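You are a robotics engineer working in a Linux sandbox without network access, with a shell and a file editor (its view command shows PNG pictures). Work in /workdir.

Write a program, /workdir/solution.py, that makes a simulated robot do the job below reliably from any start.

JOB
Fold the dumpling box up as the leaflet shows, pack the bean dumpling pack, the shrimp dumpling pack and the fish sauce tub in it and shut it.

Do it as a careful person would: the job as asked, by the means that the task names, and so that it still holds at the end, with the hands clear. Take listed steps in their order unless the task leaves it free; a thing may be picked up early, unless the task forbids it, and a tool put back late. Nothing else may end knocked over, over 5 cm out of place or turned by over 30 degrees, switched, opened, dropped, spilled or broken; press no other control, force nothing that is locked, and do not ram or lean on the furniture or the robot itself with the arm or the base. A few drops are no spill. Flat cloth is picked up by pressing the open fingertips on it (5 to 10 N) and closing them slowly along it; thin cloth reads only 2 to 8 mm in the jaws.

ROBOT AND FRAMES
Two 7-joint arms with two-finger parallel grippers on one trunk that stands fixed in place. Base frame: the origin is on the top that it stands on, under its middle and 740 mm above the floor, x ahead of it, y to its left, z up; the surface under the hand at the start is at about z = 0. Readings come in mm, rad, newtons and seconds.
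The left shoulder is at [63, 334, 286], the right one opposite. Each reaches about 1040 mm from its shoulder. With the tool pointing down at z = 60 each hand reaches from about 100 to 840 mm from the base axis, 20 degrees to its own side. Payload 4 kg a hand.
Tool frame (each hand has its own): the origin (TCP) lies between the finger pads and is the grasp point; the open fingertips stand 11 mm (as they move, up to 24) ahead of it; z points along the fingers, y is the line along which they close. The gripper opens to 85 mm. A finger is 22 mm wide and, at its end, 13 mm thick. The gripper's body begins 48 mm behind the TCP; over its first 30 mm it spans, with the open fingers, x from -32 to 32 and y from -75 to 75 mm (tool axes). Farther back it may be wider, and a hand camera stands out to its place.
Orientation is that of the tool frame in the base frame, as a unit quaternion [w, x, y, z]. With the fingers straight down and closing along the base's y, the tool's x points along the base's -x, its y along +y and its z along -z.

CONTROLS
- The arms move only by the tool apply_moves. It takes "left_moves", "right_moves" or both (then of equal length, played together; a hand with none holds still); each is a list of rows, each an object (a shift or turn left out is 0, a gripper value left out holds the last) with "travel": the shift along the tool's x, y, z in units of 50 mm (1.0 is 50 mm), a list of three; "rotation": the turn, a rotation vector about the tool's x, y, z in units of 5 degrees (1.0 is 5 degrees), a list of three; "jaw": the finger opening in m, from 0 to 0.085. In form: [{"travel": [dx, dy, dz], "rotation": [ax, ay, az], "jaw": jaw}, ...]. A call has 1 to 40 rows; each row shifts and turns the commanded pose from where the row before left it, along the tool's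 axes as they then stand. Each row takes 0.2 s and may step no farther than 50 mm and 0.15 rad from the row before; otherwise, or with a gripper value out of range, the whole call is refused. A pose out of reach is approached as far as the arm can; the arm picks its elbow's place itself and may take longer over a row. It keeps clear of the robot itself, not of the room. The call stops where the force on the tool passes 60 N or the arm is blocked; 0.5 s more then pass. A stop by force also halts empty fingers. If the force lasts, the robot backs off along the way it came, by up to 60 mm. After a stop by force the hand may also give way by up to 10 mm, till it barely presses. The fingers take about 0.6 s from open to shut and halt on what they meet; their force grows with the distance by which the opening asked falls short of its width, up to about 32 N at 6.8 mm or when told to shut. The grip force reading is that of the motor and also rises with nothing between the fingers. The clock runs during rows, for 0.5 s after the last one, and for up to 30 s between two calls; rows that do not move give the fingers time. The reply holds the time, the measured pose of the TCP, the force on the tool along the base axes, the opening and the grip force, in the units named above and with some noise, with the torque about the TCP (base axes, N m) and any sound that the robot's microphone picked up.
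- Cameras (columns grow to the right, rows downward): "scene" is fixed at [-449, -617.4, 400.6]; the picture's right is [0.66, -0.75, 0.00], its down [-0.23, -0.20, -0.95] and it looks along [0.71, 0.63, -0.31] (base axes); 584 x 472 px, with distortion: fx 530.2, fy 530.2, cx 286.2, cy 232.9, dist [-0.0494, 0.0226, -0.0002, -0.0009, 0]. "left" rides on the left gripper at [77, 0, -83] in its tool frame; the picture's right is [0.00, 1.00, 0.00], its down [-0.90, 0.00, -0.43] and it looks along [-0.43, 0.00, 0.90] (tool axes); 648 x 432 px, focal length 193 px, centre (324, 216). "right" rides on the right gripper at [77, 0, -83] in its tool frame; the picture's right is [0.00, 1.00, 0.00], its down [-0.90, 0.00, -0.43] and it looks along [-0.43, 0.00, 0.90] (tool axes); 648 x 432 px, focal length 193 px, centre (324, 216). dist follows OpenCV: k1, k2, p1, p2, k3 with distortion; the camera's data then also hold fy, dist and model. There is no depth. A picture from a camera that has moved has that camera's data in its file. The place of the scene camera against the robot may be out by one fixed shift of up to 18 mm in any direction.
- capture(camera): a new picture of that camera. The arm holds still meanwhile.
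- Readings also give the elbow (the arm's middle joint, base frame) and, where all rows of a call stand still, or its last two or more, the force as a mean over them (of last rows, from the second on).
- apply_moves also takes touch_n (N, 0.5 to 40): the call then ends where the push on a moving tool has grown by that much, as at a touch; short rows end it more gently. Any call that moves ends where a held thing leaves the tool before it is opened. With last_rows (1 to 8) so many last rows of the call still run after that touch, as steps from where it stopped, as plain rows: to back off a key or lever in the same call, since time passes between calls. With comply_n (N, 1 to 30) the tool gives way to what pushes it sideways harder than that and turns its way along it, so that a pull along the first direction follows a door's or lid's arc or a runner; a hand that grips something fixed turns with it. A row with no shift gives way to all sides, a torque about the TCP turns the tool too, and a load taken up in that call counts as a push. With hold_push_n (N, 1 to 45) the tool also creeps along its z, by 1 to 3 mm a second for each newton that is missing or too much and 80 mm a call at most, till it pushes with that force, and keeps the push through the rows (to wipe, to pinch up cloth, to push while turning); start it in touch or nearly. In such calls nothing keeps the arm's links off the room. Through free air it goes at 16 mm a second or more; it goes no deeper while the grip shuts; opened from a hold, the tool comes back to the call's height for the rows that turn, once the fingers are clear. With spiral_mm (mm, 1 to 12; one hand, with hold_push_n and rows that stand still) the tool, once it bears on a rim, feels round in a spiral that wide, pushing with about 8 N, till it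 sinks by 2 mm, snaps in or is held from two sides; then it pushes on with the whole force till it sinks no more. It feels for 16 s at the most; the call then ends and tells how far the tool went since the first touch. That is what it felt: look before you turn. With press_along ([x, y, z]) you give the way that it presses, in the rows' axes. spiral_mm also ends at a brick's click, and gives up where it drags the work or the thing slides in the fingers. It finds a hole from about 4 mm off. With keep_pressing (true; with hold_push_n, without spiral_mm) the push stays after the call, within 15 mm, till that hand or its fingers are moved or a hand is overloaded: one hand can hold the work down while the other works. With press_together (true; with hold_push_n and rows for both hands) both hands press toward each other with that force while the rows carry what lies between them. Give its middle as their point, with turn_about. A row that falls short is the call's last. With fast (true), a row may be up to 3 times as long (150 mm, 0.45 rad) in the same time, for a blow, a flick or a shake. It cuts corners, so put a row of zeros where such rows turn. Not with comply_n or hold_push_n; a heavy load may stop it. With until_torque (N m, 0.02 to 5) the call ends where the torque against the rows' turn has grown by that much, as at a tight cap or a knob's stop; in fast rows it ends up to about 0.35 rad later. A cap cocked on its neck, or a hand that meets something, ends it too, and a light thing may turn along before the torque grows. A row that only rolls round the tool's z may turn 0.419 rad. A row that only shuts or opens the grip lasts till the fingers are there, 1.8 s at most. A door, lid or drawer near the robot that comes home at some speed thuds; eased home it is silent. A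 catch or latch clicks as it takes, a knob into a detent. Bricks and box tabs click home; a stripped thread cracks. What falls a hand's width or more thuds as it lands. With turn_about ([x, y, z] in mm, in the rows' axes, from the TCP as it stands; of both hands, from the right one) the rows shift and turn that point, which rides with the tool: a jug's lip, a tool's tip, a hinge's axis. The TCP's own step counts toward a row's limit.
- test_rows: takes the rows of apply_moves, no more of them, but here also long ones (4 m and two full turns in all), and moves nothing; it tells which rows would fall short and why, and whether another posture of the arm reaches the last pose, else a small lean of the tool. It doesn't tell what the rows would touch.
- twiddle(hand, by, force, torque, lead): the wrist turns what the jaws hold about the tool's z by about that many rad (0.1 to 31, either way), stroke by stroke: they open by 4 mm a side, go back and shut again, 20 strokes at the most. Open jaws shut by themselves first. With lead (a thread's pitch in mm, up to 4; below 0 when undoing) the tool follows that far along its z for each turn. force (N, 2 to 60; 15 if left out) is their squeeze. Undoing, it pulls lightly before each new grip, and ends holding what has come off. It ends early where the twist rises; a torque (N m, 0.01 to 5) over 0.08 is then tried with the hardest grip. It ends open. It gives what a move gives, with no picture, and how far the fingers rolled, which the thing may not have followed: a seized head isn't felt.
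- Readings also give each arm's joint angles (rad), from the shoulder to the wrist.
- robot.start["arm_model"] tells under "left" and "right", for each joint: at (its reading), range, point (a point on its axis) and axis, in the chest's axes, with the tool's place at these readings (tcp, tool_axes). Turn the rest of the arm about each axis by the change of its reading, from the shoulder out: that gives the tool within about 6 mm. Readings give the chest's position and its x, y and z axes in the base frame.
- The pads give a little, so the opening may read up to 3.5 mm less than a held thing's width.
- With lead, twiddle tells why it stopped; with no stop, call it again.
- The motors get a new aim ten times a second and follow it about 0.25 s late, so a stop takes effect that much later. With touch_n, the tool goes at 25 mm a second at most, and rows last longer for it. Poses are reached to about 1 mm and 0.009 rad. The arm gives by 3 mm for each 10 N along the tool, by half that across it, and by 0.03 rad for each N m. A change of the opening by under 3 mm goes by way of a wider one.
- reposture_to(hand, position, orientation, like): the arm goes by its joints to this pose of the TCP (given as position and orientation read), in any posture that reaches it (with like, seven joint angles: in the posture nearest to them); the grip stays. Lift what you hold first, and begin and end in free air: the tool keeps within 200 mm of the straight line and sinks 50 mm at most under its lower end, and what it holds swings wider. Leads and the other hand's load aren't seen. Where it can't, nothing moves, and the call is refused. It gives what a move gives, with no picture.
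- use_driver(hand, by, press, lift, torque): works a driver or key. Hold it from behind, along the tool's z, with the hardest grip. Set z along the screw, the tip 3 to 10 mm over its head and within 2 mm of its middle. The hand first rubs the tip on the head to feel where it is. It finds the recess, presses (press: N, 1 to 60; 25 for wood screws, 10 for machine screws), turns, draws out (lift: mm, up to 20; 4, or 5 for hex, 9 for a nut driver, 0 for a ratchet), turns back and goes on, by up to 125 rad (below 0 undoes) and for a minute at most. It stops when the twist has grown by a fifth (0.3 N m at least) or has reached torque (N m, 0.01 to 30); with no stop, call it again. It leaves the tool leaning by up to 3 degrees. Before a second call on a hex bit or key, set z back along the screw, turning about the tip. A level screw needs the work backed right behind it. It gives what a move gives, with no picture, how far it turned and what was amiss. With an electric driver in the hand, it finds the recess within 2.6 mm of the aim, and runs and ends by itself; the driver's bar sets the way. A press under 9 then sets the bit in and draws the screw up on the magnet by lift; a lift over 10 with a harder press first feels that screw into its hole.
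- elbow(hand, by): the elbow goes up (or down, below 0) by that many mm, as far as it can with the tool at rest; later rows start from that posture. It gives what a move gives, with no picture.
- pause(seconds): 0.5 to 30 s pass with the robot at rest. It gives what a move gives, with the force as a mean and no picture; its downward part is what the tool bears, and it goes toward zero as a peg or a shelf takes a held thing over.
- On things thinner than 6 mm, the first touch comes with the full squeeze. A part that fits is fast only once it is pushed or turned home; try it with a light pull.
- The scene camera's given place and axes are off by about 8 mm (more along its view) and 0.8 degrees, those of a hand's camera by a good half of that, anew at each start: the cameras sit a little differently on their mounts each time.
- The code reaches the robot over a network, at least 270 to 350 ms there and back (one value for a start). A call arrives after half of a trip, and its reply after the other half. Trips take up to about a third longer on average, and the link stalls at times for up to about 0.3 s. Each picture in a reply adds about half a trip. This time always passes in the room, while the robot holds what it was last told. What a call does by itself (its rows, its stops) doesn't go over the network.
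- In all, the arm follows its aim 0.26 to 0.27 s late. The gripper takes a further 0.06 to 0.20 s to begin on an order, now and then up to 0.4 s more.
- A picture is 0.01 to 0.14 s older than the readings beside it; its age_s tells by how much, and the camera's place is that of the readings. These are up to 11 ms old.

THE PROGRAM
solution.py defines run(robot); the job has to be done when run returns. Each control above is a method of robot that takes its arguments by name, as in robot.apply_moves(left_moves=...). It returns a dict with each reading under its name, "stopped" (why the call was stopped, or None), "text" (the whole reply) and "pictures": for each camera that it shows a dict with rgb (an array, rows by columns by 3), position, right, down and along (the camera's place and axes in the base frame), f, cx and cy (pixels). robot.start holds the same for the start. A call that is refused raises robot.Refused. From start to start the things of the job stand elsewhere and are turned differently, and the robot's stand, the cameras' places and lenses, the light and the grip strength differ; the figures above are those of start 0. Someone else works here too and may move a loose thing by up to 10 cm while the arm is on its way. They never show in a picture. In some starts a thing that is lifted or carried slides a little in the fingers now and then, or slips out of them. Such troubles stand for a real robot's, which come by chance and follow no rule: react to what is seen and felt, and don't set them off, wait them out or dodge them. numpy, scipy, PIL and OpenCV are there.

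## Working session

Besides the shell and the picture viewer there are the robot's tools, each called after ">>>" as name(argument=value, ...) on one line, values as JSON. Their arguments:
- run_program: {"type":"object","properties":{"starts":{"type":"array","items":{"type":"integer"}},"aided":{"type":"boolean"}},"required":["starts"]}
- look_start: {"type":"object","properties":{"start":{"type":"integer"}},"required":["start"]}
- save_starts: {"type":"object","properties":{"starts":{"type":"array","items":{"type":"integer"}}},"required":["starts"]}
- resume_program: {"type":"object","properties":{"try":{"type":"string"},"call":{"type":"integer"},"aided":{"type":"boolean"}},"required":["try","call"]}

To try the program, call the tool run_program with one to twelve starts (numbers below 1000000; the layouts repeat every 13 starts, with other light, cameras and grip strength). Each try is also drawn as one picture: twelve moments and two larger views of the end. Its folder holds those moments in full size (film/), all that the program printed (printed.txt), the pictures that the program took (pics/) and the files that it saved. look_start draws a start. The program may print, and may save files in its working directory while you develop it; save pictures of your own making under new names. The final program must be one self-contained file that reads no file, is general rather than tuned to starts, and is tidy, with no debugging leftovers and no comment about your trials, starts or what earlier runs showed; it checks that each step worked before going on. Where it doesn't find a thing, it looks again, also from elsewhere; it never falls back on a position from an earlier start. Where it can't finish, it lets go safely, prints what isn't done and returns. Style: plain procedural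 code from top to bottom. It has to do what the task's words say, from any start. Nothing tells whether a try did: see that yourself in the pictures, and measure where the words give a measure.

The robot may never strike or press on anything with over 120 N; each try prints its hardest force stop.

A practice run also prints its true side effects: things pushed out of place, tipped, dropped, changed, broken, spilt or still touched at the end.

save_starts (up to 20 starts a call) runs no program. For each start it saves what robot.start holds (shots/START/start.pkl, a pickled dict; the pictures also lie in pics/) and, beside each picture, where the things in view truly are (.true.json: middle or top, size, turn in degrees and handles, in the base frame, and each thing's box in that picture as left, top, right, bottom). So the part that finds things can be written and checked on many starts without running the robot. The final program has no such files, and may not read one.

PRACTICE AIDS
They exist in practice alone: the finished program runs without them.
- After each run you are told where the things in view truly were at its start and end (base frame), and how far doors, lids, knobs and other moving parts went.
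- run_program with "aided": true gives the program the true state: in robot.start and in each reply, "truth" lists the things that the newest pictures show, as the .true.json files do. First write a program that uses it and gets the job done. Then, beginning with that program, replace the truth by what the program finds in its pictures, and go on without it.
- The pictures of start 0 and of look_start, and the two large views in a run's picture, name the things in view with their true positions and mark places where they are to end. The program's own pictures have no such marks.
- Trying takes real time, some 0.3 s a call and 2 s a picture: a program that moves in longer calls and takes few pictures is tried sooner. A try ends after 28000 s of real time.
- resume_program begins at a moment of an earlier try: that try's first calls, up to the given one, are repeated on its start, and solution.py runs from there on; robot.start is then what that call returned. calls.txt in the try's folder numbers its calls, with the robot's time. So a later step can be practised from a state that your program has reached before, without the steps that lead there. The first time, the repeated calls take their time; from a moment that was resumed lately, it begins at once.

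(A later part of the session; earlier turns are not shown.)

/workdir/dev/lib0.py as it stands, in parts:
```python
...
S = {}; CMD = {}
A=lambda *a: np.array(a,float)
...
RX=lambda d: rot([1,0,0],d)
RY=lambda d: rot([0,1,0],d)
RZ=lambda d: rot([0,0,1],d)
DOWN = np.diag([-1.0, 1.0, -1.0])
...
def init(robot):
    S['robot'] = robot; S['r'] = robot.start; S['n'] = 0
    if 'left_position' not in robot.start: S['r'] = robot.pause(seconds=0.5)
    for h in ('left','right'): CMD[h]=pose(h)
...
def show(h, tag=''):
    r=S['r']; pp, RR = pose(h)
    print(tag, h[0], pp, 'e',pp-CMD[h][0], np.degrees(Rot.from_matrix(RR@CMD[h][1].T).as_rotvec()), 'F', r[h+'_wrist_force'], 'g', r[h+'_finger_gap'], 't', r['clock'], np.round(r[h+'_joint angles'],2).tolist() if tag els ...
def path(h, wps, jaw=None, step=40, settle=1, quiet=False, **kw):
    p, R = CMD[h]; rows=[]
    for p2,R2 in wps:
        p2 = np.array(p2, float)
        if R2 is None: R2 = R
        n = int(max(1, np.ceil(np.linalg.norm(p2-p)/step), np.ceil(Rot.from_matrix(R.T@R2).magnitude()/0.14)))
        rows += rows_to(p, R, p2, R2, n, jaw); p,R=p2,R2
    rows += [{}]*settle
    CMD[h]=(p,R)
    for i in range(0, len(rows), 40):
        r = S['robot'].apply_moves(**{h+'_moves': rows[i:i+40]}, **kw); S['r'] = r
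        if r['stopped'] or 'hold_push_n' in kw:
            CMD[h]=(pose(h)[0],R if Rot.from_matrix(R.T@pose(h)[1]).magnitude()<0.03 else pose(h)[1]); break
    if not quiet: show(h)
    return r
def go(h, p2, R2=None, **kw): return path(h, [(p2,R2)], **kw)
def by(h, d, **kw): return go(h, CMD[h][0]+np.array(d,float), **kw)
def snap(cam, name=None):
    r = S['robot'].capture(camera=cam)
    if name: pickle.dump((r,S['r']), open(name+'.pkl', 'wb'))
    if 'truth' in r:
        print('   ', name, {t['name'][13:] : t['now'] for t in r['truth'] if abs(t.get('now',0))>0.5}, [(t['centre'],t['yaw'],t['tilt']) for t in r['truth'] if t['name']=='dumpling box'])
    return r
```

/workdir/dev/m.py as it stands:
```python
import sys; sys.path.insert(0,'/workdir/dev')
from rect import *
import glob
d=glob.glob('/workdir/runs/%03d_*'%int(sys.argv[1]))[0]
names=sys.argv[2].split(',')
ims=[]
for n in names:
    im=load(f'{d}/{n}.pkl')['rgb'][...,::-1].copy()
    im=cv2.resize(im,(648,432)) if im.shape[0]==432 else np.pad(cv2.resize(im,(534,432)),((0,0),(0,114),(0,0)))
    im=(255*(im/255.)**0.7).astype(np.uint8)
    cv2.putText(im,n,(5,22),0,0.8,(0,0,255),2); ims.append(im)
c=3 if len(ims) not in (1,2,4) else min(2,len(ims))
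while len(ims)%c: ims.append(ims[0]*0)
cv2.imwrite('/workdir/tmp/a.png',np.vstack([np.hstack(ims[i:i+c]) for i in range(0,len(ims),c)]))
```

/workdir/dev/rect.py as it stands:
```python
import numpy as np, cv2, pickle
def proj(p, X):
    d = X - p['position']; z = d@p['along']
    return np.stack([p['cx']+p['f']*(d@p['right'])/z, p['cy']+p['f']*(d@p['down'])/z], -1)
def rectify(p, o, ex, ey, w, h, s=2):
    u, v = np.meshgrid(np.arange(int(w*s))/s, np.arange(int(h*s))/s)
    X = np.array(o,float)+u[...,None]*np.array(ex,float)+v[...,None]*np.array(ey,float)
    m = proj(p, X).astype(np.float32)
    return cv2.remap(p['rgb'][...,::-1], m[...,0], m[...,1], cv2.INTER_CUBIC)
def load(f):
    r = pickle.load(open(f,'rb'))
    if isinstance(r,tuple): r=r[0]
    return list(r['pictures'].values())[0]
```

>>> run_program(starts=[0], aided=true)

```text
start 0: the program ran to its end; ended at 84 s after 43 calls; force stops 0; side effects: order box is still touched; picture: runs/006_start0/film.png
truly, at the start (base frame, mm): dumpling box middle [168.0, 161.0, 1.0], turned -90.0 degrees; bean dumpling pack middle [183.0, -280.0, 9.0], turned 75.0 degrees; dumpling box inside top [172.0, 161.0, 2.0], turned -90.0 degrees; shrimp dumpling pack middle [122.0, -185.0, 9.0], turned 179.0 degrees; fish sauce tub middle [15.0, -201.0, 9.0], turned -102.0 degrees; dumpling box right lid wing middle [342.0, 58.0, 1.0], turned to 0.0 degrees (shut 90.0, open 0.0); leaflet middle [394.0, -228.0, 133.0], turned -89.0 degrees; dumpling box right back ear middle [254.0, 54.0, 1.0], turned to 0.0 degrees (shut 90.0, open 0.0); dumpling box lid middle [341.0, 161.0, 1.0], turned to -0.0 degrees (shut 90.0, open 0.0); dumpling box tuck flap middle [425.0, 162.0, 1.0], turned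 to -0.0 degrees (shut 90.0, open 0.0); dumpling box back wall middle [255.0, 161.0, 1.0], turned to -0.0 degrees (shut 90.0, open 0.0); dumpling box right outer wall middle [168.0, 41.0, 1.0], turned to -0.0 degrees (shut 90.0, open 0.0); dumpling box right wall top middle [168.0, 4.0, 1.0], turned to 0.0 degrees (shut 90.0, open 0.0); dumpling box right inner wall middle [168.0, -31.0, 1.0], turned to 0.0 degrees (shut 90.0, open 0.0); dumpling box left lid wing middle [342.0, 264.0, 1.0], turned to 0.0 degrees (shut 90.0, open 0.0); dumpling box left back ear middle [253.0, 268.0, 1.0], turned to 0.0 degrees (shut 90.0, open 0.0)
truly, at the end (base frame, mm): dumpling box middle [170.0, 177.0, 1.0], turned -91.0 degrees; bean dumpling pack middle [183.0, -280.0, 9.0], turned 75.0 degrees; dumpling box inside top [174.0, 177.0, 2.0], turned -91.0 degrees; shrimp dumpling pack middle [122.0, -185.0, 9.0], turned 179.0 degrees; fish sauce tub middle [15.0, -201.0, 9.0], turned -102.0 degrees; dumpling box back wall middle [257.0, 176.0, 1.0], turned to 0.0 degrees (shut 90.0, open 0.0); dumpling box right outer wall middle [168.0, 57.0, 1.0], turned to 0.5 degrees (shut 90.0, open 0.0); dumpling box right back ear middle [254.0, 69.0, 1.0], turned to 0.0 degrees (shut 90.0, open 0.0); dumpling box right inner wall middle [167.0, -15.0, 2.0], turned to -0.0 degrees (shut 90.0, open 0.0); dumpling box right wall top middle [168.0, 21.0, 2.0], turned to -0.0 degrees (shut 90.0, open 0.0); dumpling box front wall middle [83.0, 178.0, 1.0], turned to 0.0 degrees (shut 90.0, open 0.0); dumpling box right front ear middle [83.0, 71.0, 1.0], turned to 0.0 degrees (shut 90.0, open 0.0); dumpling box lid middle [344.0, 175.0, 1.0], turned to -0.0 degrees (shut 90.0, open 0.0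); dumpling box left back ear middle [257.0, 283.0, 1.0], turned to 0.0 degrees (shut 90.0, open 0.0); dumpling box right lid wing middle [343.0, 72.0, 1.0], turned to 0.0 degrees (shut 90.0, open 0.0); dumpling box left outer wall middle [171.0, 297.0, 1.0], turned to -0.0 degrees (shut 90.0, open 0.0)
truly, parts that move: dumpling box right lid wing turns from 90 (shut) to 0 (open) degrees: 0 at the start, 0 to 0 on the way, 0 at the end; dumpling box right back ear turns from 90 (shut) to 0 (open) degrees: 0 at the start, 0 to 0 on the way, 0 at the end; dumpling box lid turns from 90 (shut) to 0 (open) degrees: -0 at the start, -0 to -0 on the way, -0 at the end; dumpling box tuck flap turns from 90 (shut) to 0 (open) degrees: -0 at the start, -0 to -0 on the way, -0 at the end; dumpling box back wall turns from 90 (shut) to 0 (open) degrees: -0 at the start, -0 to -0 on the way, 0 at the end; dumpling box right outer wall turns from 90 (shut) to 0 (open) degrees: -0 at the start, -0 to 0.5 on the way, 0.5 at the end; dumpling box right wall top turns from 90 (shut) to 0 (open) degrees: 0 at the start, 0 to 0 on the way, -0 at the end; dumpling box right inner wall turns from 90 (shut) to 0 (open) degrees: 0 at the start, 0 to 0 on the way, -0 at the end
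t 9.7 [0.46, 0.65, -0.26, 2.3, -0.13, 0.48, 2.57] 
--- a
 r [167.2 -19.   14.1] e [0. 0. 0.] [-0.3 -0.1  0.1] F [0.4, 1.0, 1.6] g 85.6 t 19.9  ['stopped in row 17 (right hand): the force on the t']
 r [167.7 -17.7  13.6] e [ 0.5 -0.7 -0.5] [-0.5 -0.1 -0. ] F [0.0, -0.9, 3.1] g 85.6 t 21.6  
 r [168.3 -16.1  16.8] e [ 1.1  0.4 -2.3] [-0.2 -0.1  0.1] F [0.5, 0.5, 0.6] g 85.6 t 24.2  
    a1 {} [([168.0, 161.0, 1.0], -90.0, 0)]
 r [168.2 -14.7  27.4] e [ 1.   0.3 -1.7] [-0.2 -0.1  0.1] F [0.4, 0.1, 0.0] g 85.6 t 27.4  
    a2 {} [([168.0, 161.0, 1.0], -90.0, 0)]
 r [167.7  -8.7  41.9] e [ 0.5  0.3 -2.2] [-0.2 -0.1  0.1] F [-0.2, 0.7, -0.8] g 85.6 t 31.1  
    a3 {} [([168.0, 161.0, 1.0], -90.0, 0)]
    a4 {} [([168.0, 161.0, 1.0], -90.0, 0)]
q l [200.6 139.8  28.2] e [0.1 0.1 5. ] [ 0.1 -0.1  0.1] F [-0.4, -0.5, -0.4] g 0.0 t 32.9 [0.46, 0.65, -0.26, 2.3, -0.13, 0.48, 2.57] 
--- b
 r [168.9 -63.5  24.2] e [ 1.4 -0.5  0.4] [ 0.2 -0.   0. ] F [-0.6, -0.4, 0.3] g 20.1 t 47.0  
 r [169.  -61.9  24.3] e [ 1.5 -0.9  0.5] [ 0.2 -0.   0. ] F [1.1, -0.4, 0.4] g 20.1 t 48.7  
 r [168.1 -60.3  29. ] e [0.6 0.2 0.2] [ 0.2 -0.   0. ] F [0.6, -0.1, -0.5] g 20.1 t 51.3  
    b1 {} [([170.0, 177.0, 1.0], -91.0, 0)]
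 r [168.7 -59.2  39.7] e [ 1.2 -0.2  0.9] [ 0.2 -0.   0. ] F [-0.1, 1.6, 0.8] g 20.1 t 54.5  
    b2 {} [([170.0, 177.0, 1.0], -91.0, 0)]
 r [168.1 -53.8  54. ] e [ 0.6 -0.8  0.2] [ 0.2 -0.   0. ] F [0.6, 0.3, -0.4] g 20.1 t 58.3  
    b3 {} [([170.0, 177.0, 1.0], -91.0, 0)]
    b4 {} [([170.0, 177.0, 1.0], -91.0, 0)]
q l [200.6 139.8  28.2] e [0.1 0.1 5. ] [ 0.1 -0.1  0.1] F [-0.2, -0.3, 0.1] g 0.0 t 60.0 [0.46, 0.65, -0.26, 2.3, -0.13, 0.48, 2.57] 
--- c
 r [169.3 -84.7  23.9] e [0. 0. 0.] [ 0.2 -0.1 -0.1] F [1.5, 0.1, 2.8] g 0.0 t 70.0  ['stopped in row 3 (right hand): the force on the to']
 r [169.3 -84.6  23.9] e [ 0.  -1.9  0. ] [ 0.  -0.1 -0.1] F [1.5, -2.8, 6.1] g 0.0 t 71.7  
 r [169.5 -81.8  27. ] e [ 0.2  0.4 -1.9] [ 0.1 -0.1 -0.1] F [1.1, 1.0, 0.0] g 0.0 t 74.3  
    c1 {} [([170.0, 177.0, 1.0], -91.0, 0)]
 r [168.3 -81.1  36.9] e [-1.  -0.4 -2. ] [ 0.1  0.  -0.1] F [0.0, -1.1, -0.3] g 0.0 t 77.5  
    c2 {} [([170.0, 177.0, 1.0], -91.0, 0)]
 r [168.8 -75.2  52. ] e [-0.5 -0.5 -1.9] [ 0.1  0.  -0.1] F [-0.8, 1.1, -0.6] g 0.0 t 81.2  
    c3 {} [([170.0, 177.0, 1.0], -91.0, 0)]
    c4 {} [([170.0, 177.0, 1.0], -91.0, 0)]
q l [200.6 139.7  28.2] e [0.1 0.  5. ] [ 0.1 -0.1  0.1] F [-0.3, 0.8, 0.4] g 0.0 t 83.0 [0.46, 0.65, -0.26, 2.3, -0.13, 0.48, 2.57]
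```

```bash
cd /workdir; head -20 runs/006_start0/printed.txt | cut -c1-200
```

```text
 l [201.  139.6  37. ] e [ 1.  -0.4 -3. ] [ 0.1 -0.1  0.1] F [0.2, 0.2, -0.2] g 0.0 t 2.5  
 l [200.5 139.7  28.2] e [0. 0. 0.] [ 0.1 -0.1  0.1] F [0.5, 0.0, 1.0] g 0.0 t 4.6  ['stopped in row 6 (left hand): the force on the too']
 l [200.5 139.7  27.7] e [0.  0.  4.5] [ 0.1 -0.1 -0. ] F [-0.3, 0.9, 13.5] g 0.0 t 6.2  
q l [200.5 139.7  27.7] e [0.  0.  4.5] [ 0.1 -0.1 -0. ] F [-0.3, 0.9, 13.5] g 0.0 t 6.2 [0.46, 0.65, -0.26, 2.3, -0.13, 0.48, 2.57] 
 r [168.9 -79.2 149.4] e [ 0.9  0.8 -0.6] [-0.1 -0.1  0. ] F [-0.3, 0.6, 0.0] g 85.6 t 9.7  
q l [200.5 139.7  27.7] e [0.  0.  4.5] [ 0.1 -0.2 -0. ] F [-0.4, 0.4, 14.3] g 0.0 t 9.7 [0.46, 0.65, -0.26, 2.3, -0.13, 0.48, 2.57] 
--- a
 r [167.2 -19.   14.1] e [0. 0. 0.] [-0.3 -0.1  0.1] F [0.4, 1.0, 1.6] g 85.6 t 19.9  ['stopped in row 17 (right hand): the force on the t']
 r [167.7 -17.7  13.6] e [ 0.5 -0.7 -0.5] [-0.5 -0.1 -0. ] F [0.0, -0.9, 3.1] g 85.6 t 21.6  
 r [168.3 -16.1  16.8] e [ 1.1  0.4 -2.3] [-0.2 -0.1  0.1] F [0.5, 0.5, 0.6] g 85.6 t 24.2  
    a1 {} [([168.0, 161.0, 1.0], -90.0, 0)]
 r [168.2 -14.7  27.4] e [ 1.   0.3 -1.7] [-0.2 -0.1  0.1] F [0.4, 0.1, 0.0] g 85.6 t 27.4  
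    a2 {} [([168.0, 161.0, 1.0], -90.0, 0)]
 r [167.7  -8.7  41.9] e [ 0.5  0.3 -2.2] [-0.2 -0.1  0.1] F [-0.2, 0.7, -0.8] g 85.6 t 31.1  
    a3 {} [([168.0, 161.0, 1.0], -90.0, 0)]
    a4 {} [([168.0, 161.0, 1.0], -90.0, 0)]
q l [200.6 139.8  28.2] e [0.1 0.1 5. ] [ 0.1 -0.1  0.1] F [-0.4, -0.5, -0.4] g 0.0 t 32.9 [0.46, 0.65, -0.26, 2.3, -0.13, 0.48, 2.57] 
--- b
 r [168.9 -63.5  24.2] e [ 1.4 -0.5  0.4] [ 0.2 -0.   0. ] F [-0.6, -0.4, 0.3] g 20.1 t 47.0  
 r [169.  -61.9  24.3] e [ 1.5 -0.9  0.5] [ 0.2 -0.   0. ] F [1.1, -0.4, 0.4] g 20.1 t 48.7  
```

```bash
cd /workdir; cat dev/lib0.py > solution.py; cat >> solution.py <<'E'
def trial(n,R,jaw,off,z0):
    print('---',n)
    yb=[t for t in S['robot'].capture(camera='right')['truth'] if t['name']=='dumpling box'][0]['centre'][1]
    y0=yb-226-off
    go('right',[168,y0-8,z0+15],R,jaw=jaw,settle=3,quiet=True)
    go('right',[168,y0-8,z0-5],R,step=2,touch_n=2,quiet=True)
    by('right',[0,0,-0.8],quiet=True); z=CMD['right'][0][2]
    for d in (-3,0,2,4): go('right',[168,y0+d,z],step=1,settle=2)
    by('right',[0,0.5,3],step=1,settle=2)
    by('right',[0,0.5,3],step=1,settle=2); snap('right',n+'1')
    by('right',[0,1,10],step=2,settle=2); snap('right',n+'2')
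    by('right',[0,-30,10],quiet=True); snap('right',n+'4'); show('left')
def run(robot):
    init(robot)
    go('left',[200,140,40],RY(20)@DOWN,jaw=0,quiet=True)
    go('left',[200,140,15],step=3,touch_n=3,quiet=True)
    by('left',[0,0,0],settle=6,hold_push_n=20,keep_pressing=True,press_along=list(CMD['left'][1].T@A(0,0,-1)))
    go('right',[168,-80,150],DOWN,quiet=True)
    trial('b',RZ(90)@DOWN,20,11,24)
    trial('c',DOWN,0,7.5,24)
    trial('a',RX(3)@DOWN,85,-42.5,11)
E
```

```text
(no output)
```

>>> run_program(starts=[0], aided=true)

```text
start 0: the program ran to its end; ended at 84 s after 49 calls; force stops 0; side effects: order box is still touched; picture: runs/007_start0/film.png
truly, at the start (base frame, mm): dumpling box middle [168.0, 161.0, 1.0], turned -90.0 degrees; bean dumpling pack middle [183.0, -280.0, 9.0], turned 75.0 degrees; dumpling box inside top [172.0, 161.0, 2.0], turned -90.0 degrees; shrimp dumpling pack middle [122.0, -185.0, 9.0], turned 179.0 degrees; fish sauce tub middle [15.0, -201.0, 9.0], turned -102.0 degrees; dumpling box right lid wing middle [342.0, 58.0, 1.0], turned to 0.0 degrees (shut 90.0, open 0.0); leaflet middle [394.0, -228.0, 133.0], turned -89.0 degrees; dumpling box right back ear middle [254.0, 54.0, 1.0], turned to 0.0 degrees (shut 90.0, open 0.0); dumpling box lid middle [341.0, 161.0, 1.0], turned to -0.0 degrees (shut 90.0, open 0.0); dumpling box tuck flap middle [425.0, 162.0, 1.0], turned to -0.0 degrees (shut 90.0, open 0.0); dumpling box back wall middle [255.0, 161.0, 1.0], turned to -0.0 degrees (shut 90.0, open 0.0); dumpling box right outer wall middle [168.0, 41.0, 1.0], turned to -0.0 degrees (shut 90.0, open 0.0); dumpling box right wall top middle [168.0, 4.0, 1.0], turned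 to 0.0 degrees (shut 90.0, open 0.0); dumpling box right inner wall middle [168.0, -31.0, 1.0], turned to 0.0 degrees (shut 90.0, open 0.0); dumpling box left lid wing middle [342.0, 264.0, 1.0], turned to 0.0 degrees (shut 90.0, open 0.0); dumpling box left back ear middle [253.0, 268.0, 1.0], turned to 0.0 degrees (shut 90.0, open 0.0)
truly, at the end (base frame, mm): dumpling box middle [168.0, 161.0, 1.0], turned -90.0 degrees; bean dumpling pack middle [183.0, -280.0, 9.0], turned 75.0 degrees; dumpling box inside top [172.0, 161.0, 2.0], turned -90.0 degrees; shrimp dumpling pack middle [122.0, -185.0, 9.0], turned 179.0 degrees; fish sauce tub middle [15.0, -201.0, 9.0], turned -102.0 degrees; dumpling box right inner wall middle [168.0, -31.0, 1.0], turned to -0.0 degrees (shut 90.0, open 0.0); dumpling box right wall top middle [168.0, 5.0, 1.0], turned to -0.0 degrees (shut 90.0, open 0.0); dumpling box back wall middle [255.0, 161.0, 1.0], turned to 0.0 degrees (shut 90.0, open 0.0); dumpling box right outer wall middle [168.0, 41.0, 1.0], turned to 0.0 degrees (shut 90.0, open 0.0); dumpling box right back ear middle [253.0, 54.0, 1.0], turned to 0.0 degrees (shut 90.0, open 0.0); dumpling box front wall middle [81.0, 161.0, 1.0], turned to -0.0 degrees (shut 90.0, open 0.0); dumpling box right front ear middle [82.0, 54.0, 1.0], turned to 0.0 degrees (shut 90.0, open 0.0); dumpling box left back ear middle [254.0, 268.0, 1.0], turned to 0.0 degrees (shut 90.0, open 0.0); dumpling box lid middle [342.0, 161.0, 1.0], turned to -0.0 degrees (shut 90.0, open 0.0); dumpling box left outer wall middle [168.0, 281.0, 1.0], turned to 0.0 degrees (shut 90.0, open 0.0); dumpling box right lid wing middle [342.0, 58.0, 1.0], turned to 0.0 degrees (shut 90.0, open 0.0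)
truly, parts that move: dumpling box right lid wing turns from 90 (shut) to 0 (open) degrees: 0 at the start, 0 to 0 on the way, 0 at the end; dumpling box right back ear turns from 90 (shut) to 0 (open) degrees: 0 at the start, 0 to 0 on the way, 0 at the end; dumpling box lid turns from 90 (shut) to 0 (open) degrees: -0 at the start, -0 to -0 on the way, -0 at the end; dumpling box tuck flap turns from 90 (shut) to 0 (open) degrees: -0 at the start, -0 to -0 on the way, -0 at the end; dumpling box back wall turns from 90 (shut) to 0 (open) degrees: -0 at the start, -0 to -0 on the way, 0 at the end; dumpling box right outer wall turns from 90 (shut) to 0 (open) degrees: -0 at the start, -0 to -0 on the way, 0 at the end; dumpling box right wall top turns from 90 (shut) to 0 (open) degrees: 0 at the start, 0 to 6.2 on the way, -0 at the end; dumpling box right inner wall turns from 90 (shut) to 0 (open) degrees: 0 at the start, 0 to 6.6 on the way, -0 at the end
.   0. ] F [0.1, -4.3, 3.1] g 20.1 t 24.4  
 r [168.6 -77.1  24.3] e [ 0.6 -5.1  1. ] [-0.6  0.   0.2] F [-0.6, -7.5, 3.8] g 20.1 t 26.1  
 r [168.5 -76.7  25.1] e [ 0.5 -5.2 -1.2] [-0.8  0.   0. ] F [-0.1, -6.5, 0.3] g 20.1 t 28.2  
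 r [167.8 -76.1  29.8] e [-0.2 -5.1  0.5] [-0.6  0.  -0.1] F [0.6, -7.4, 0.7] g 20.1 t 30.2  
    b1 {'right inner wall': 2.4, 'right wall top': 2.1} [([168.0, 161.0, 1.0], -90.0, 0)]
 r [167.5 -74.2  39.7] e [-0.5 -4.2  0.4] [-0.6  0.  -0.1] F [0.1, -6.1, 1.5] g 20.1 t 33.2  
    b2 {'right inner wall': 6.6, 'right wall top': 6.2} [([168.0, 161.0, 1.0], -90.0, 0)]
    b4 {} [([168.0, 161.0, 1.0], -90.0, 0)]
 l [200.2 140.   27.6] e [0.1 0.5 0. ] [ 0.1 -0.1 -0. ] F [-0.8, 2.2, 20.8] g 0.0 t 34.9  
--- c
 r [167.8 -75.6  23.9] e [-0.2 -0.1  0.7] [-0.2  0.   0. ] F [-1.5, 0.1, -0.3] g 0.0 t 46.1  
 r [167.7 -74.1  23.8] e [-0.3 -1.6  0.6] [-0.3  0.   0. ] F [0.6, -2.0, 3.0] g 0.0 t 48.0  
 r [167.4 -72.6  24.3] e [-0.6 -2.1  1.1] [-0.3  0.   0. ] F [-0.4, -2.4, 4.8] g 0.0 t 49.6  
 r [167.5 -71.3  24.9] e [-0.5 -2.8  1.7] [-0.5  0.   0. ] F [0.8, -5.0, 7.3] g 0.0 t 51.3  
 r [167.3 -68.8  25.9] e [-0.7 -0.8 -0.3] [-0.2  0.   0. ] F [-0.8, 0.2, -0.5] g 0.0 t 53.3  
 r [167.1 -69.   28.4] e [-0.9 -1.5 -0.8] [-0.2  0.   0. ] F [-1.3, -1.2, 0.3] g 0.0 t 55.4  
    c1 {} [([168.0, 161.0, 1.0], -90.0, 0)]
 r [167.4 -67.4  39.9] e [-0.6 -0.9  0.7] [-0.2  0.   0. ] F [0.9, 0.0, 0.5] g 0.0 t 58.3  
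    c2 {} [([168.0, 161.0, 1.0], -90.0, 0)]
    c4 {} [([168.0, 161.0, 1.0], -90.0, 0)]
 l [200.2 139.9  27.6] e [0.1 0.4 0. ] [ 0.  -0.1  0. ] F [0.2, 1.4, 21.3] g 0.0 t 60.1  
--- a
 r [167.7 -25.5  13.4] e [-0.3  0.   0.8] [-0.3  0.   0. ] F [0.2, -0.3, 0.7] g 85.3 t 69.0  
 r [168.4 -21.9  13.2] e [0.4 0.6 0.6] [-0.3  0.   0. ] F [-0.5, 0.6, 2.5] g 85.3 t 70.9  
 r [168.4 -21.8  12.9] e [ 0.4 -1.3  0.3] [-0.6  0.   0. ] F [-0.8, -1.7, 2.5] g 85.3 t 72.5  
 r [168.4 -20.6  13.1] e [ 0.4 -2.1  0.5] [-0.8  0.   0. ] F [1.1, -2.5, 5.9] g 85.3 t 74.2  
 r [168.8 -17.3  16.4] e [0.8 0.7 0.8] [-0.1  0.   0. ] F [0.0, 0.0, -0.7] g 85.3 t 76.2  
 r [168.8 -17.2  18.3] e [ 0.8  0.3 -0.3] [-0.1  0.   0. ] F [0.6, -0.5, 0.0] g 85.3 t 78.3  
    a1 {} [([168.0, 161.0, 1.0], -90.0, 0)]
 r [167.8 -15.4  28.2] e [-0.2  1.1 -0.4] [-0.1  0.   0. ] F [0.5, 1.0, 0.3] g 85.3 t 81.2  
    a2 {} [([168.0, 161.0, 1.0], -90.0, 0)]
    a4 {} [([168.0, 161.0, 1.0], -90.0, 0)]
 l [200.2 139.9  27.6] e [0.1 0.4 0. ] [ 0.  -0.1  0. ] F [-1.2, 1.1, 18.6] g 0.0 t 83.0
```

```bash
cd /workdir; head -10 runs/007_start0/printed.txt | cut -c1-200
```

```text
 l [200.1 139.5  27.6] e [0. 0. 0.] [ 0.  -0.1  0. ] F [-1.3, 0.9, 19.6] g 0.0 t 6.9  
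--- b
 r [167.1 -80.3  24.2] e [-0.9 -1.3  0.9] [-0.3  0.  -0.1] F [0.4, -1.4, 4.0] g 20.1 t 20.9  
 r [168.5 -77.5  24.2] e [ 0.5 -1.5  0.9] [-0.3  0.  -0.1] F [0.0, -2.0, 4.9] g 20.1 t 22.8  
 r [168.5 -77.3  24.3] e [ 0.5 -3.3  1. ] [-0.5  0.   0. ] F [0.1, -4.3, 3.1] g 20.1 t 24.4  
 r [168.6 -77.1  24.3] e [ 0.6 -5.1  1. ] [-0.6  0.   0.2] F [-0.6, -7.5, 3.8] g 20.1 t 26.1  
 r [168.5 -76.7  25.1] e [ 0.5 -5.2 -1.2] [-0.8  0.   0. ] F [-0.1, -6.5, 0.3] g 20.1 t 28.2  
 r [167.8 -76.1  29.8] e [-0.2 -5.1  0.5] [-0.6  0.  -0.1] F [0.6, -7.4, 0.7] g 20.1 t 30.2  
    b1 {'right inner wall': 2.4, 'right wall top': 2.1} [([168.0, 161.0, 1.0], -90.0, 0)]
 r [167.5 -74.2  39.7] e [-0.5 -4.2  0.4] [-0.6  0.  -0.1] F [0.1, -6.1, 1.5] g 20.1 t 33.2  
```

```bash
cd /workdir; cat dev/lib0.py > solution.py; cat >> solution.py <<'E'
def run(robot):
    init(robot)
    go('left',[300,140,150],RZ(90)@DOWN,jaw=0,quiet=True)
    go('left',[260,140,100],RY(20)@RZ(179)@DOWN,jaw=0,quiet=True)
    go('left',[210,160,40],jaw=0,quiet=True)
    go('left',[210,160,15],step=3,touch_n=3,quiet=True)
    by('left',[0,0,0],settle=6,hold_push_n=20,keep_pressing=True,press_along=list(CMD['left'][1].T@A(0,0,-1))); show('left','q')
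    path('right',[([180,-80,200],DOWN),([130,160,150],DOWN),([28,160,100],DOWN),([28,160,35],DOWN)],jaw=30); show('right','q')
    go('right',[28,160,15],step=2,touch_n=2)
    by('right',[0,0,-0.8],quiet=True); z=CMD['right'][0][2]
    hx=114.3
    go('right',[hx-68-11+4,160,z],step=1,settle=2)
    def P(th,press=0,dz=0): return A(hx-(68-press)*np.cos(np.radians(th))-11,160,z+68*np.sin(np.radians(th))+dz)
    path('right',[(P(t,4),None) for t in (5,10,15,20)],step=2,settle=2); snap('left','a')
    zz=CMD['right'][0][2]
    for th in (45,70,90):
        go('right',[hx-68*np.cos(np.radians(th))-12,160,zz],step=4,settle=4); snap('left')
        print(S['r'].get('right_mean force'))
        go('right',[hx-68-12,160,zz],step=10,settle=4,quiet=True); snap('left','b%d'%th)
    for th in (110,130):
        h=45
        go('right',[hx-60,160,z+h],step=10,quiet=True)
        go('right',[hx-h/np.tan(np.radians(th))-12,160,z+h],step=4,settle=4); snap('left','c%d'%th)
        print(S['r'].get('right_mean force'))
        go('right',[hx-68-12,160,z+h],step=10,settle=4,quiet=True); snap('left','b%d'%th)
    robot.pause(seconds=10); snap('left')
E
```

```text
(no output)
```

>>> run_program(starts=[0], aided=true)

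```text
start 0: the program ran to its end; ended at 78 s after 35 calls; force stops 0; side effects: order box is still touched; picture: runs/008_start0/film.png
truly, at the start (base frame, mm): dumpling box middle [168.0, 161.0, 1.0], turned -90.0 degrees; bean dumpling pack middle [183.0, -280.0, 9.0], turned 75.0 degrees; dumpling box inside top [172.0, 161.0, 2.0], turned -90.0 degrees; shrimp dumpling pack middle [122.0, -185.0, 9.0], turned 179.0 degrees; fish sauce tub middle [15.0, -201.0, 9.0], turned -102.0 degrees; dumpling box right lid wing middle [342.0, 58.0, 1.0], turned to 0.0 degrees (shut 90.0, open 0.0); leaflet middle [394.0, -228.0, 133.0], turned -89.0 degrees; dumpling box right back ear middle [254.0, 54.0, 1.0], turned to 0.0 degrees (shut 90.0, open 0.0); dumpling box lid middle [341.0, 161.0, 1.0], turned to -0.0 degrees (shut 90.0, open 0.0); dumpling box tuck flap middle [425.0, 162.0, 1.0], turned to -0.0 degrees (shut 90.0, open 0.0); dumpling box back wall middle [255.0, 161.0, 1.0], turned to -0.0 degrees (shut 90.0, open 0.0); dumpling box right outer wall middle [168.0, 41.0, 1.0], turned to -0.0 degrees (shut 90.0, open 0.0); dumpling box right wall top middle [168.0, 4.0, 1.0], turned to 0.0 degrees (shut 90.0, open 0.0); dumpling box right inner wall middle [168.0, -31.0, 1.0], turned to 0.0 degrees (shut 90.0, open 0.0); dumpling box left lid wing middle [342.0, 264.0, 1.0], turned to 0.0 degrees (shut 90.0, open 0.0); dumpling box left back ear middle [253.0, 268.0, 1.0], turned to 0.0 degrees (shut 90.0, open 0.0)
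truly, at the end (base frame, mm): dumpling box middle [168.0, 160.0, 1.0], turned -90.0 degrees; bean dumpling pack middle [183.0, -280.0, 9.0], turned 75.0 degrees; dumpling box inside top [172.0, 160.0, 2.0], turned -90.0 degrees; shrimp dumpling pack middle [122.0, -185.0, 9.0], turned 179.0 degrees; fish sauce tub middle [15.0, -201.0, 9.0], turned -102.0 degrees; dumpling box back wall middle [255.0, 161.0, 1.0], turned to 0.0 degrees (shut 90.0, open 0.0); dumpling box right back ear middle [254.0, 54.0, 1.0], turned to 0.0 degrees (shut 90.0, open 0.0); dumpling box left back ear middle [253.0, 268.0, 1.0], turned to 0.0 degrees (shut 90.0, open 0.0); dumpling box right outer wall middle [168.0, 40.0, 1.0], turned to 0.0 degrees (shut 90.0, open 0.0); dumpling box left outer wall middle [167.0, 280.0, 1.0], turned to 0.0 degrees (shut 90.0, open 0.0); dumpling box front wall middle [81.0, 160.0, 1.0], turned to -0.0 degrees (shut 90.0, open 0.0); dumpling box lid middle [342.0, 161.0, 1.0], turned to -0.0 degrees (shut 90.0, open 0.0); dumpling box right wall top middle [168.0, 4.0, 1.0], turned to -0.0 degrees (shut 90.0, open 0.0); dumpling box left wall top middle [167.0, 317.0, 1.0], turned to -0.0 degrees (shut 90.0, open 0.0); dumpling box right lid wing middle [343.0, 58.0, 1.0], turned to 0.0 degrees (shut 90.0, open 0.0); dumpling box left lid wing middle [342.0, 264.0, 1.0], turned to -0.0 degrees (shut 90.0, open 0.0)
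truly, parts that move: dumpling box right lid wing turns from 90 (shut) to 0 (open) degrees: 0 at the start, 0 to 0 on the way, 0 at the end; dumpling box right back ear turns from 90 (shut) to 0 (open) degrees: 0 at the start, 0 to 0 on the way, 0 at the end; dumpling box lid turns from 90 (shut) to 0 (open) degrees: -0 at the start, -0 to -0 on the way, -0 at the end; dumpling box tuck flap turns from 90 (shut) to 0 (open) degrees: -0 at the start, -0 to -0 on the way, -0 at the end; dumpling box back wall turns from 90 (shut) to 0 (open) degrees: -0 at the start, -0 to -0 on the way, 0 at the end; dumpling box right outer wall turns from 90 (shut) to 0 (open) degrees: -0 at the start, -0 to -0 on the way, 0 at the end; dumpling box right wall top turns from 90 (shut) to 0 (open) degrees: 0 at the start, 0 to 0 on the way, -0 at the end; dumpling box right inner wall turns from 90 (shut) to 0 (open) degrees: 0 at the start, 0 to 0 on the way, 0 at the end
 l [211.  160.2  27.5] e [0. 0. 0.] [-0.2  0.2 -0.2] F [-1.0, 1.6, 18.9] g 0.0 t 12.8  
q l [211.  160.2  27.5] e [0. 0. 0.] [-0.2  0.2 -0.2] F [-1.0, 1.6, 18.9] g 0.0 t 12.8 [0.77, 0.64, 0.26, 2.33, -0.62, 0.6, 0.07] 
 r [133.5 154.7 150.6] e [105.5  -5.3 115.6] [-0.2  0.  -0.1] F [-0.5, -0.2, 0.2] g 30.3 t 16.9  ['right hand out of reach, approached as far as the ']
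q r [133.5 154.7 150.6] e [105.5  -5.3 115.6] [-0.2  0.  -0.1] F [-0.5, -0.2, 0.2] g 30.3 t 16.9 [1.96, 0.72, 0.91, 1.61, -0.61, 1.12, 2.24] ['right hand out of reach, approached as far as the ']
 r [130.8 152.2 131.9] e [102.8  -7.8 116.9] [-0.1  0.  -0.1] F [0.0, -0.7, 0.1] g 30.3 t 20.0  
 r [142.3 152.8 131.8] e [103.   -7.2 117.6] [-0.1  0.  -0.1] F [-0.5, 0.7, 0.0] g 30.3 t 24.9  
 r [145.7 152.5 154.9] e [102.5  -7.5 117.4] [ 0.   0.  -0.1] F [0.2, 0.7, -0.4] g 30.3 t 28.5  
    a {} [([168.0, 160.0, 1.0], -90.0, 0)]
 r [146.3 153.2 154.8] e [ 92.1  -6.8 117.3] [-0.1  0.  -0.1] F [0.4, -0.2, 0.4] g 30.3 t 30.1  ['right hand out of reach, approached as far as the ']
    None {} [([168.0, 160.0, 1.0], -90.0, 0)]
None
    b45 {} [([168.0, 160.0, 1.0], -90.0, 0)]
 r [146.3 153.3 154.5] e [ 67.3  -6.7 117. ] [-0.1  0.  -0.1] F [0.8, 0.4, 0.7] g 30.3 t 35.4  ['right hand out of reach, approached as far as the ']
    None {} [([168.0, 160.0, 1.0], -90.0, 0)]
None
    b70 {} [([168.0, 160.0, 1.0], -90.0, 0)]
 r [146.2 152.6 152.3] e [ 43.9  -7.4 114.8] [-0.1  0.  -0.1] F [0.6, 0.1, -0.1] g 30.3 t 42.3  ['right hand out of reach, approached as far as the ']
    None {} [([168.0, 160.0, 1.0], -90.0, 0)]
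None
    b90 {} [([168.0, 160.0, 1.0], -90.0, 0)]
 r [148.1 152.4 176.4] e [ 29.4  -7.6 117.2] [-0.1  0.  -0.1] F [-0.3, 0.6, -0.1] g 30.3 t 51.7  ['right hand out of reach, approached as far as the ']
    c110 {} [([168.0, 160.0, 1.0], -90.0, 0)]
None
    b110 {} [([168.0, 160.0, 1.0], -90.0, 0)]
 r [144.  153.8 175.5] e [  3.9  -6.2 116.3] [-0.1  0.  -0.1] F [-0.3, 0.6, 0.3] g 30.3 t 61.8  ['right hand out of reach, approached as far as the ']
    c130 {} [([168.0, 160.0, 1.0], -90.0, 0)]
None
    b130 {} [([168.0, 160.0, 1.0], -90.0, 0)]
    None {} [([168.0, 160.0, 1.0], -90.0, 0)]
```

```bash
cd /workdir; head -7 runs/008_start0/printed.txt | cut -c1-200; python3 dev/m.py 8 a,b90,c130,b130
```

```text
 l [211.  160.2  27.5] e [0. 0. 0.] [-0.2  0.2 -0.2] F [-1.0, 1.6, 18.9] g 0.0 t 12.8  
q l [211.  160.2  27.5] e [0. 0. 0.] [-0.2  0.2 -0.2] F [-1.0, 1.6, 18.9] g 0.0 t 12.8 [0.77, 0.64, 0.26, 2.33, -0.62, 0.6, 0.07] 
 r [133.5 154.7 150.6] e [105.5  -5.3 115.6] [-0.2  0.  -0.1] F [-0.5, -0.2, 0.2] g 30.3 t 16.9  ['right hand out of reach, approached as far as the ']
q r [133.5 154.7 150.6] e [105.5  -5.3 115.6] [-0.2  0.  -0.1] F [-0.5, -0.2, 0.2] g 30.3 t 16.9 [1.96, 0.72, 0.91, 1.61, -0.61, 1.12, 2.24] ['right hand out of reach, approached as far as the ']
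 r [130.8 152.2 131.9] e [102.8  -7.8 116.9] [-0.1  0.  -0.1] F [0.0, -0.7, 0.1] g 30.3 t 20.0  
 r [142.3 152.8 131.8] e [103.   -7.2 117.6] [-0.1  0.  -0.1] F [-0.5, 0.7, 0.0] g 30.3 t 24.9  
 r [145.7 152.5 154.9] e [102.5  -7.5 117.4] [ 0.   0.  -0.1] F [0.2, 0.7, -0.4] g 30.3 t 28.5  
```

View /workdir/tmp/a.png

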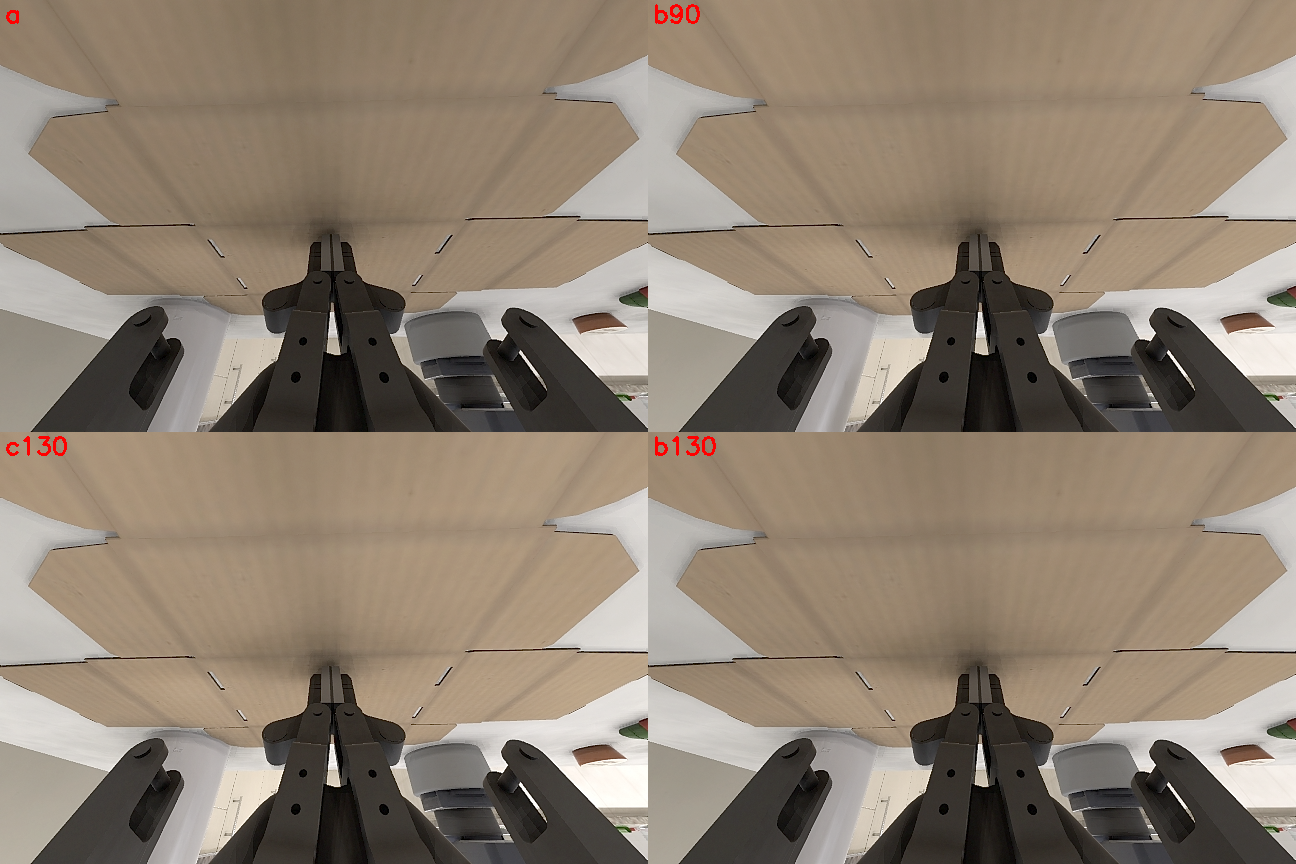

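```bash
cd /workdir; python3 -c "
import pickle
t=pickle.load(open('runs/008_start0/c110.pkl','rb'))[1]['text'];print(t[t.find('right_joint'):])"
cat > tmp/tri.py <<'E'
import sys; sys.path.insert(0,'/workdir/dev')
from rect import *
def cam(s): return pickle.load(open(f'/workdir/shots/{s}/start.pkl','rb'))['pictures']['scene']
def pr(p,X):
    d=np.array(X,float)-p['position']; x=d@p['right']/(d@p['along']); y=d@p['down']/(d@p['along']); r=x*x+y*y
    k=1+p['dist'][0]*r+p['dist'][1]*r*r
    return np.stack([p['cx']+p['f']*x*k,p['cy']+p['fy']*y*k],-1)
ims=[]
for s in (3,4,9):
    p=cam(s); im=cv2.resize(p['rgb'][...,::-1],None,fx=2,fy=2,interpolation=cv2.INTER_CUBIC)
    for x in (0,-100,-200):
        P=pr(p,[[x,0,z] for z in range(0,1001,100)])*2
        for q in P: cv2.circle(im,tuple(map(int,q)),3,(0,0,255) if x==0 else (0,255,0) if x==-100 else (255,0,0),-1)
    ims.append(im[:800,100:700] if s!=4 else im[:800,500:1100])
cv2.imwrite('/workdir/tmp/a.png',np.hstack(ims))
E
python3 tmp/tri.py
```

```text
right_joint angles: [1.728, 0.585, 0.543, 1.566, -0.328, 1.086, 2.035]
right_elbow: [27.4, -99.0, 634.0]
right hand out of reach, approached as far as the arm can: row 14 (row 14: the arm would meet the other arm; short by 4.0 mm and 0.0 rad)
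right joints allow a turn about the tool's z of: [0.0, -0.524]
chest position: [-0.1, -0.2, 285.6]
chest axes: [[1.0, 0.0, 0.0002], [0.0, 1.0, 0.0001], [-0.0002, -0.0001, 1.0]]
```

View /workdir/tmp/a.png

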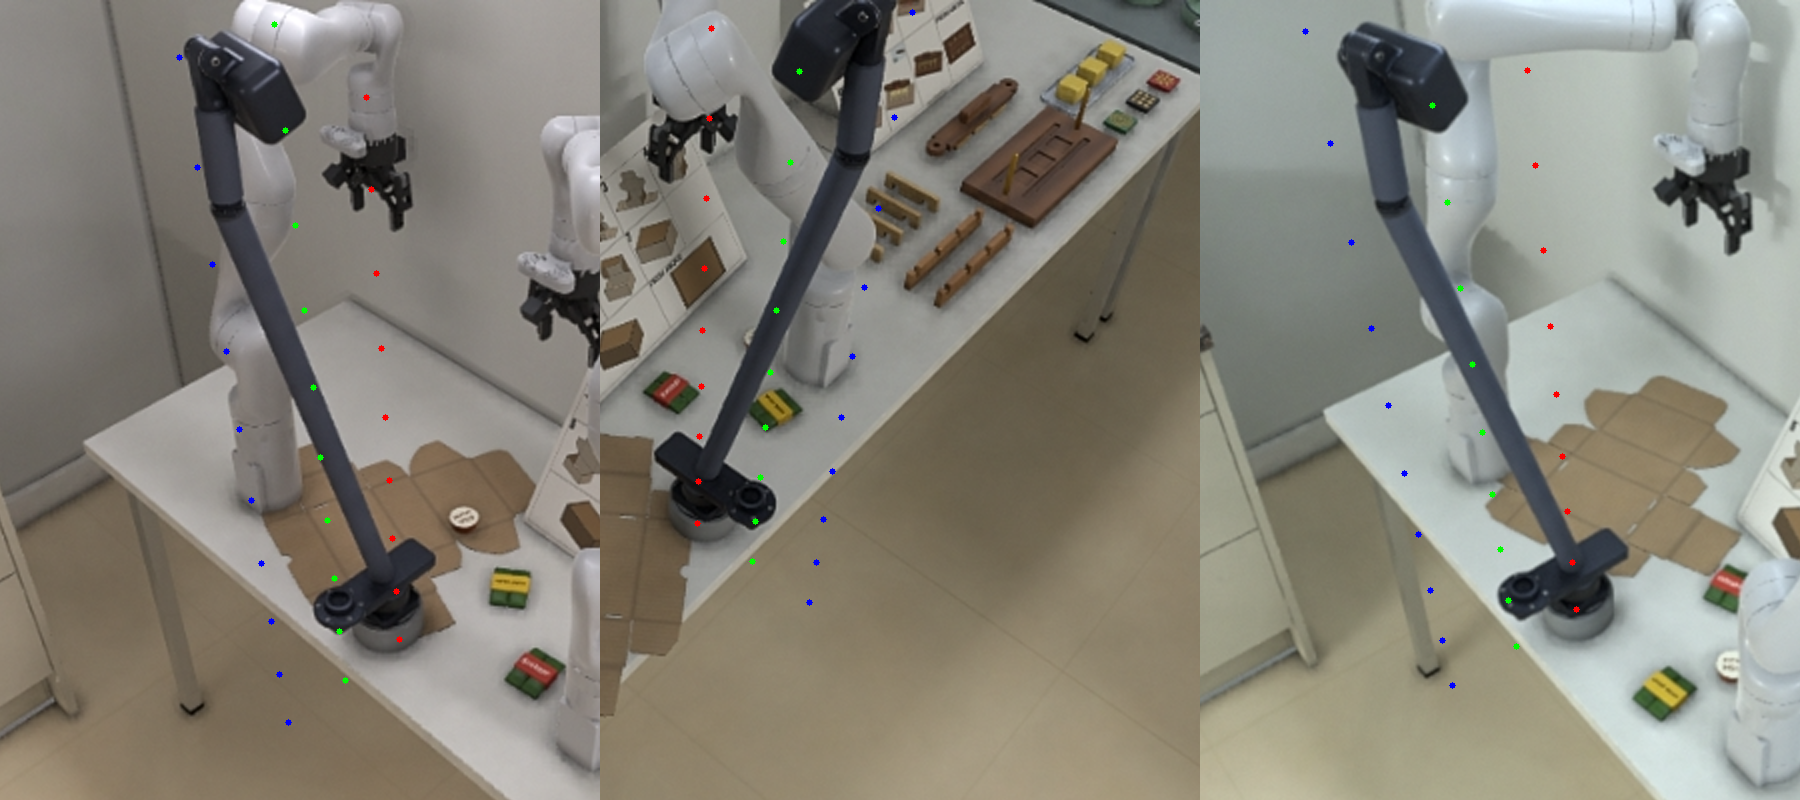

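```bash
cd /workdir; python3 - <<'E'
s=open('dev/lib0.py').read()
s=s.replace("        if r['stopped'] or 'hold_push_n' in kw:","        if 'out of reach' in r['text'] or 'leant' in r['text']: print(r['text'][r['text'].find('right_joint'):]); raise SystemExit\n        if r['stopped'] or 'hold_push_n' in kw:")
open('dev/lib0.py','w').write(s)
s=open('solution.py').read()
s=s[s.find('def run'):]
l="    path('right',[([180,-80,200],DOWN),([130,160,150],DOWN),([28,160,100],DOWN),([28,160,35],DOWN)],jaw=30); show('right','q')\n"
s=s.replace(l,'')
s=s.replace("    go('left',[300,140,150],RZ(90)@DOWN,jaw=0,quiet=True)\n","    go('left',[350,250,150],RZ(90)@DOWN,jaw=0,quiet=True)\n    path('right',[([190,-100,200],DOWN),([180,-50,100],DOWN),([170,120,50],DOWN),([28,160,35],DOWN)],jaw=30); show('right','q')\n")
s=s.replace("[260,140,100]","[280,180,100]")
open('solution.py','w').write(open('dev/lib0.py').read()+s)
E
```

```text
(no output)
```

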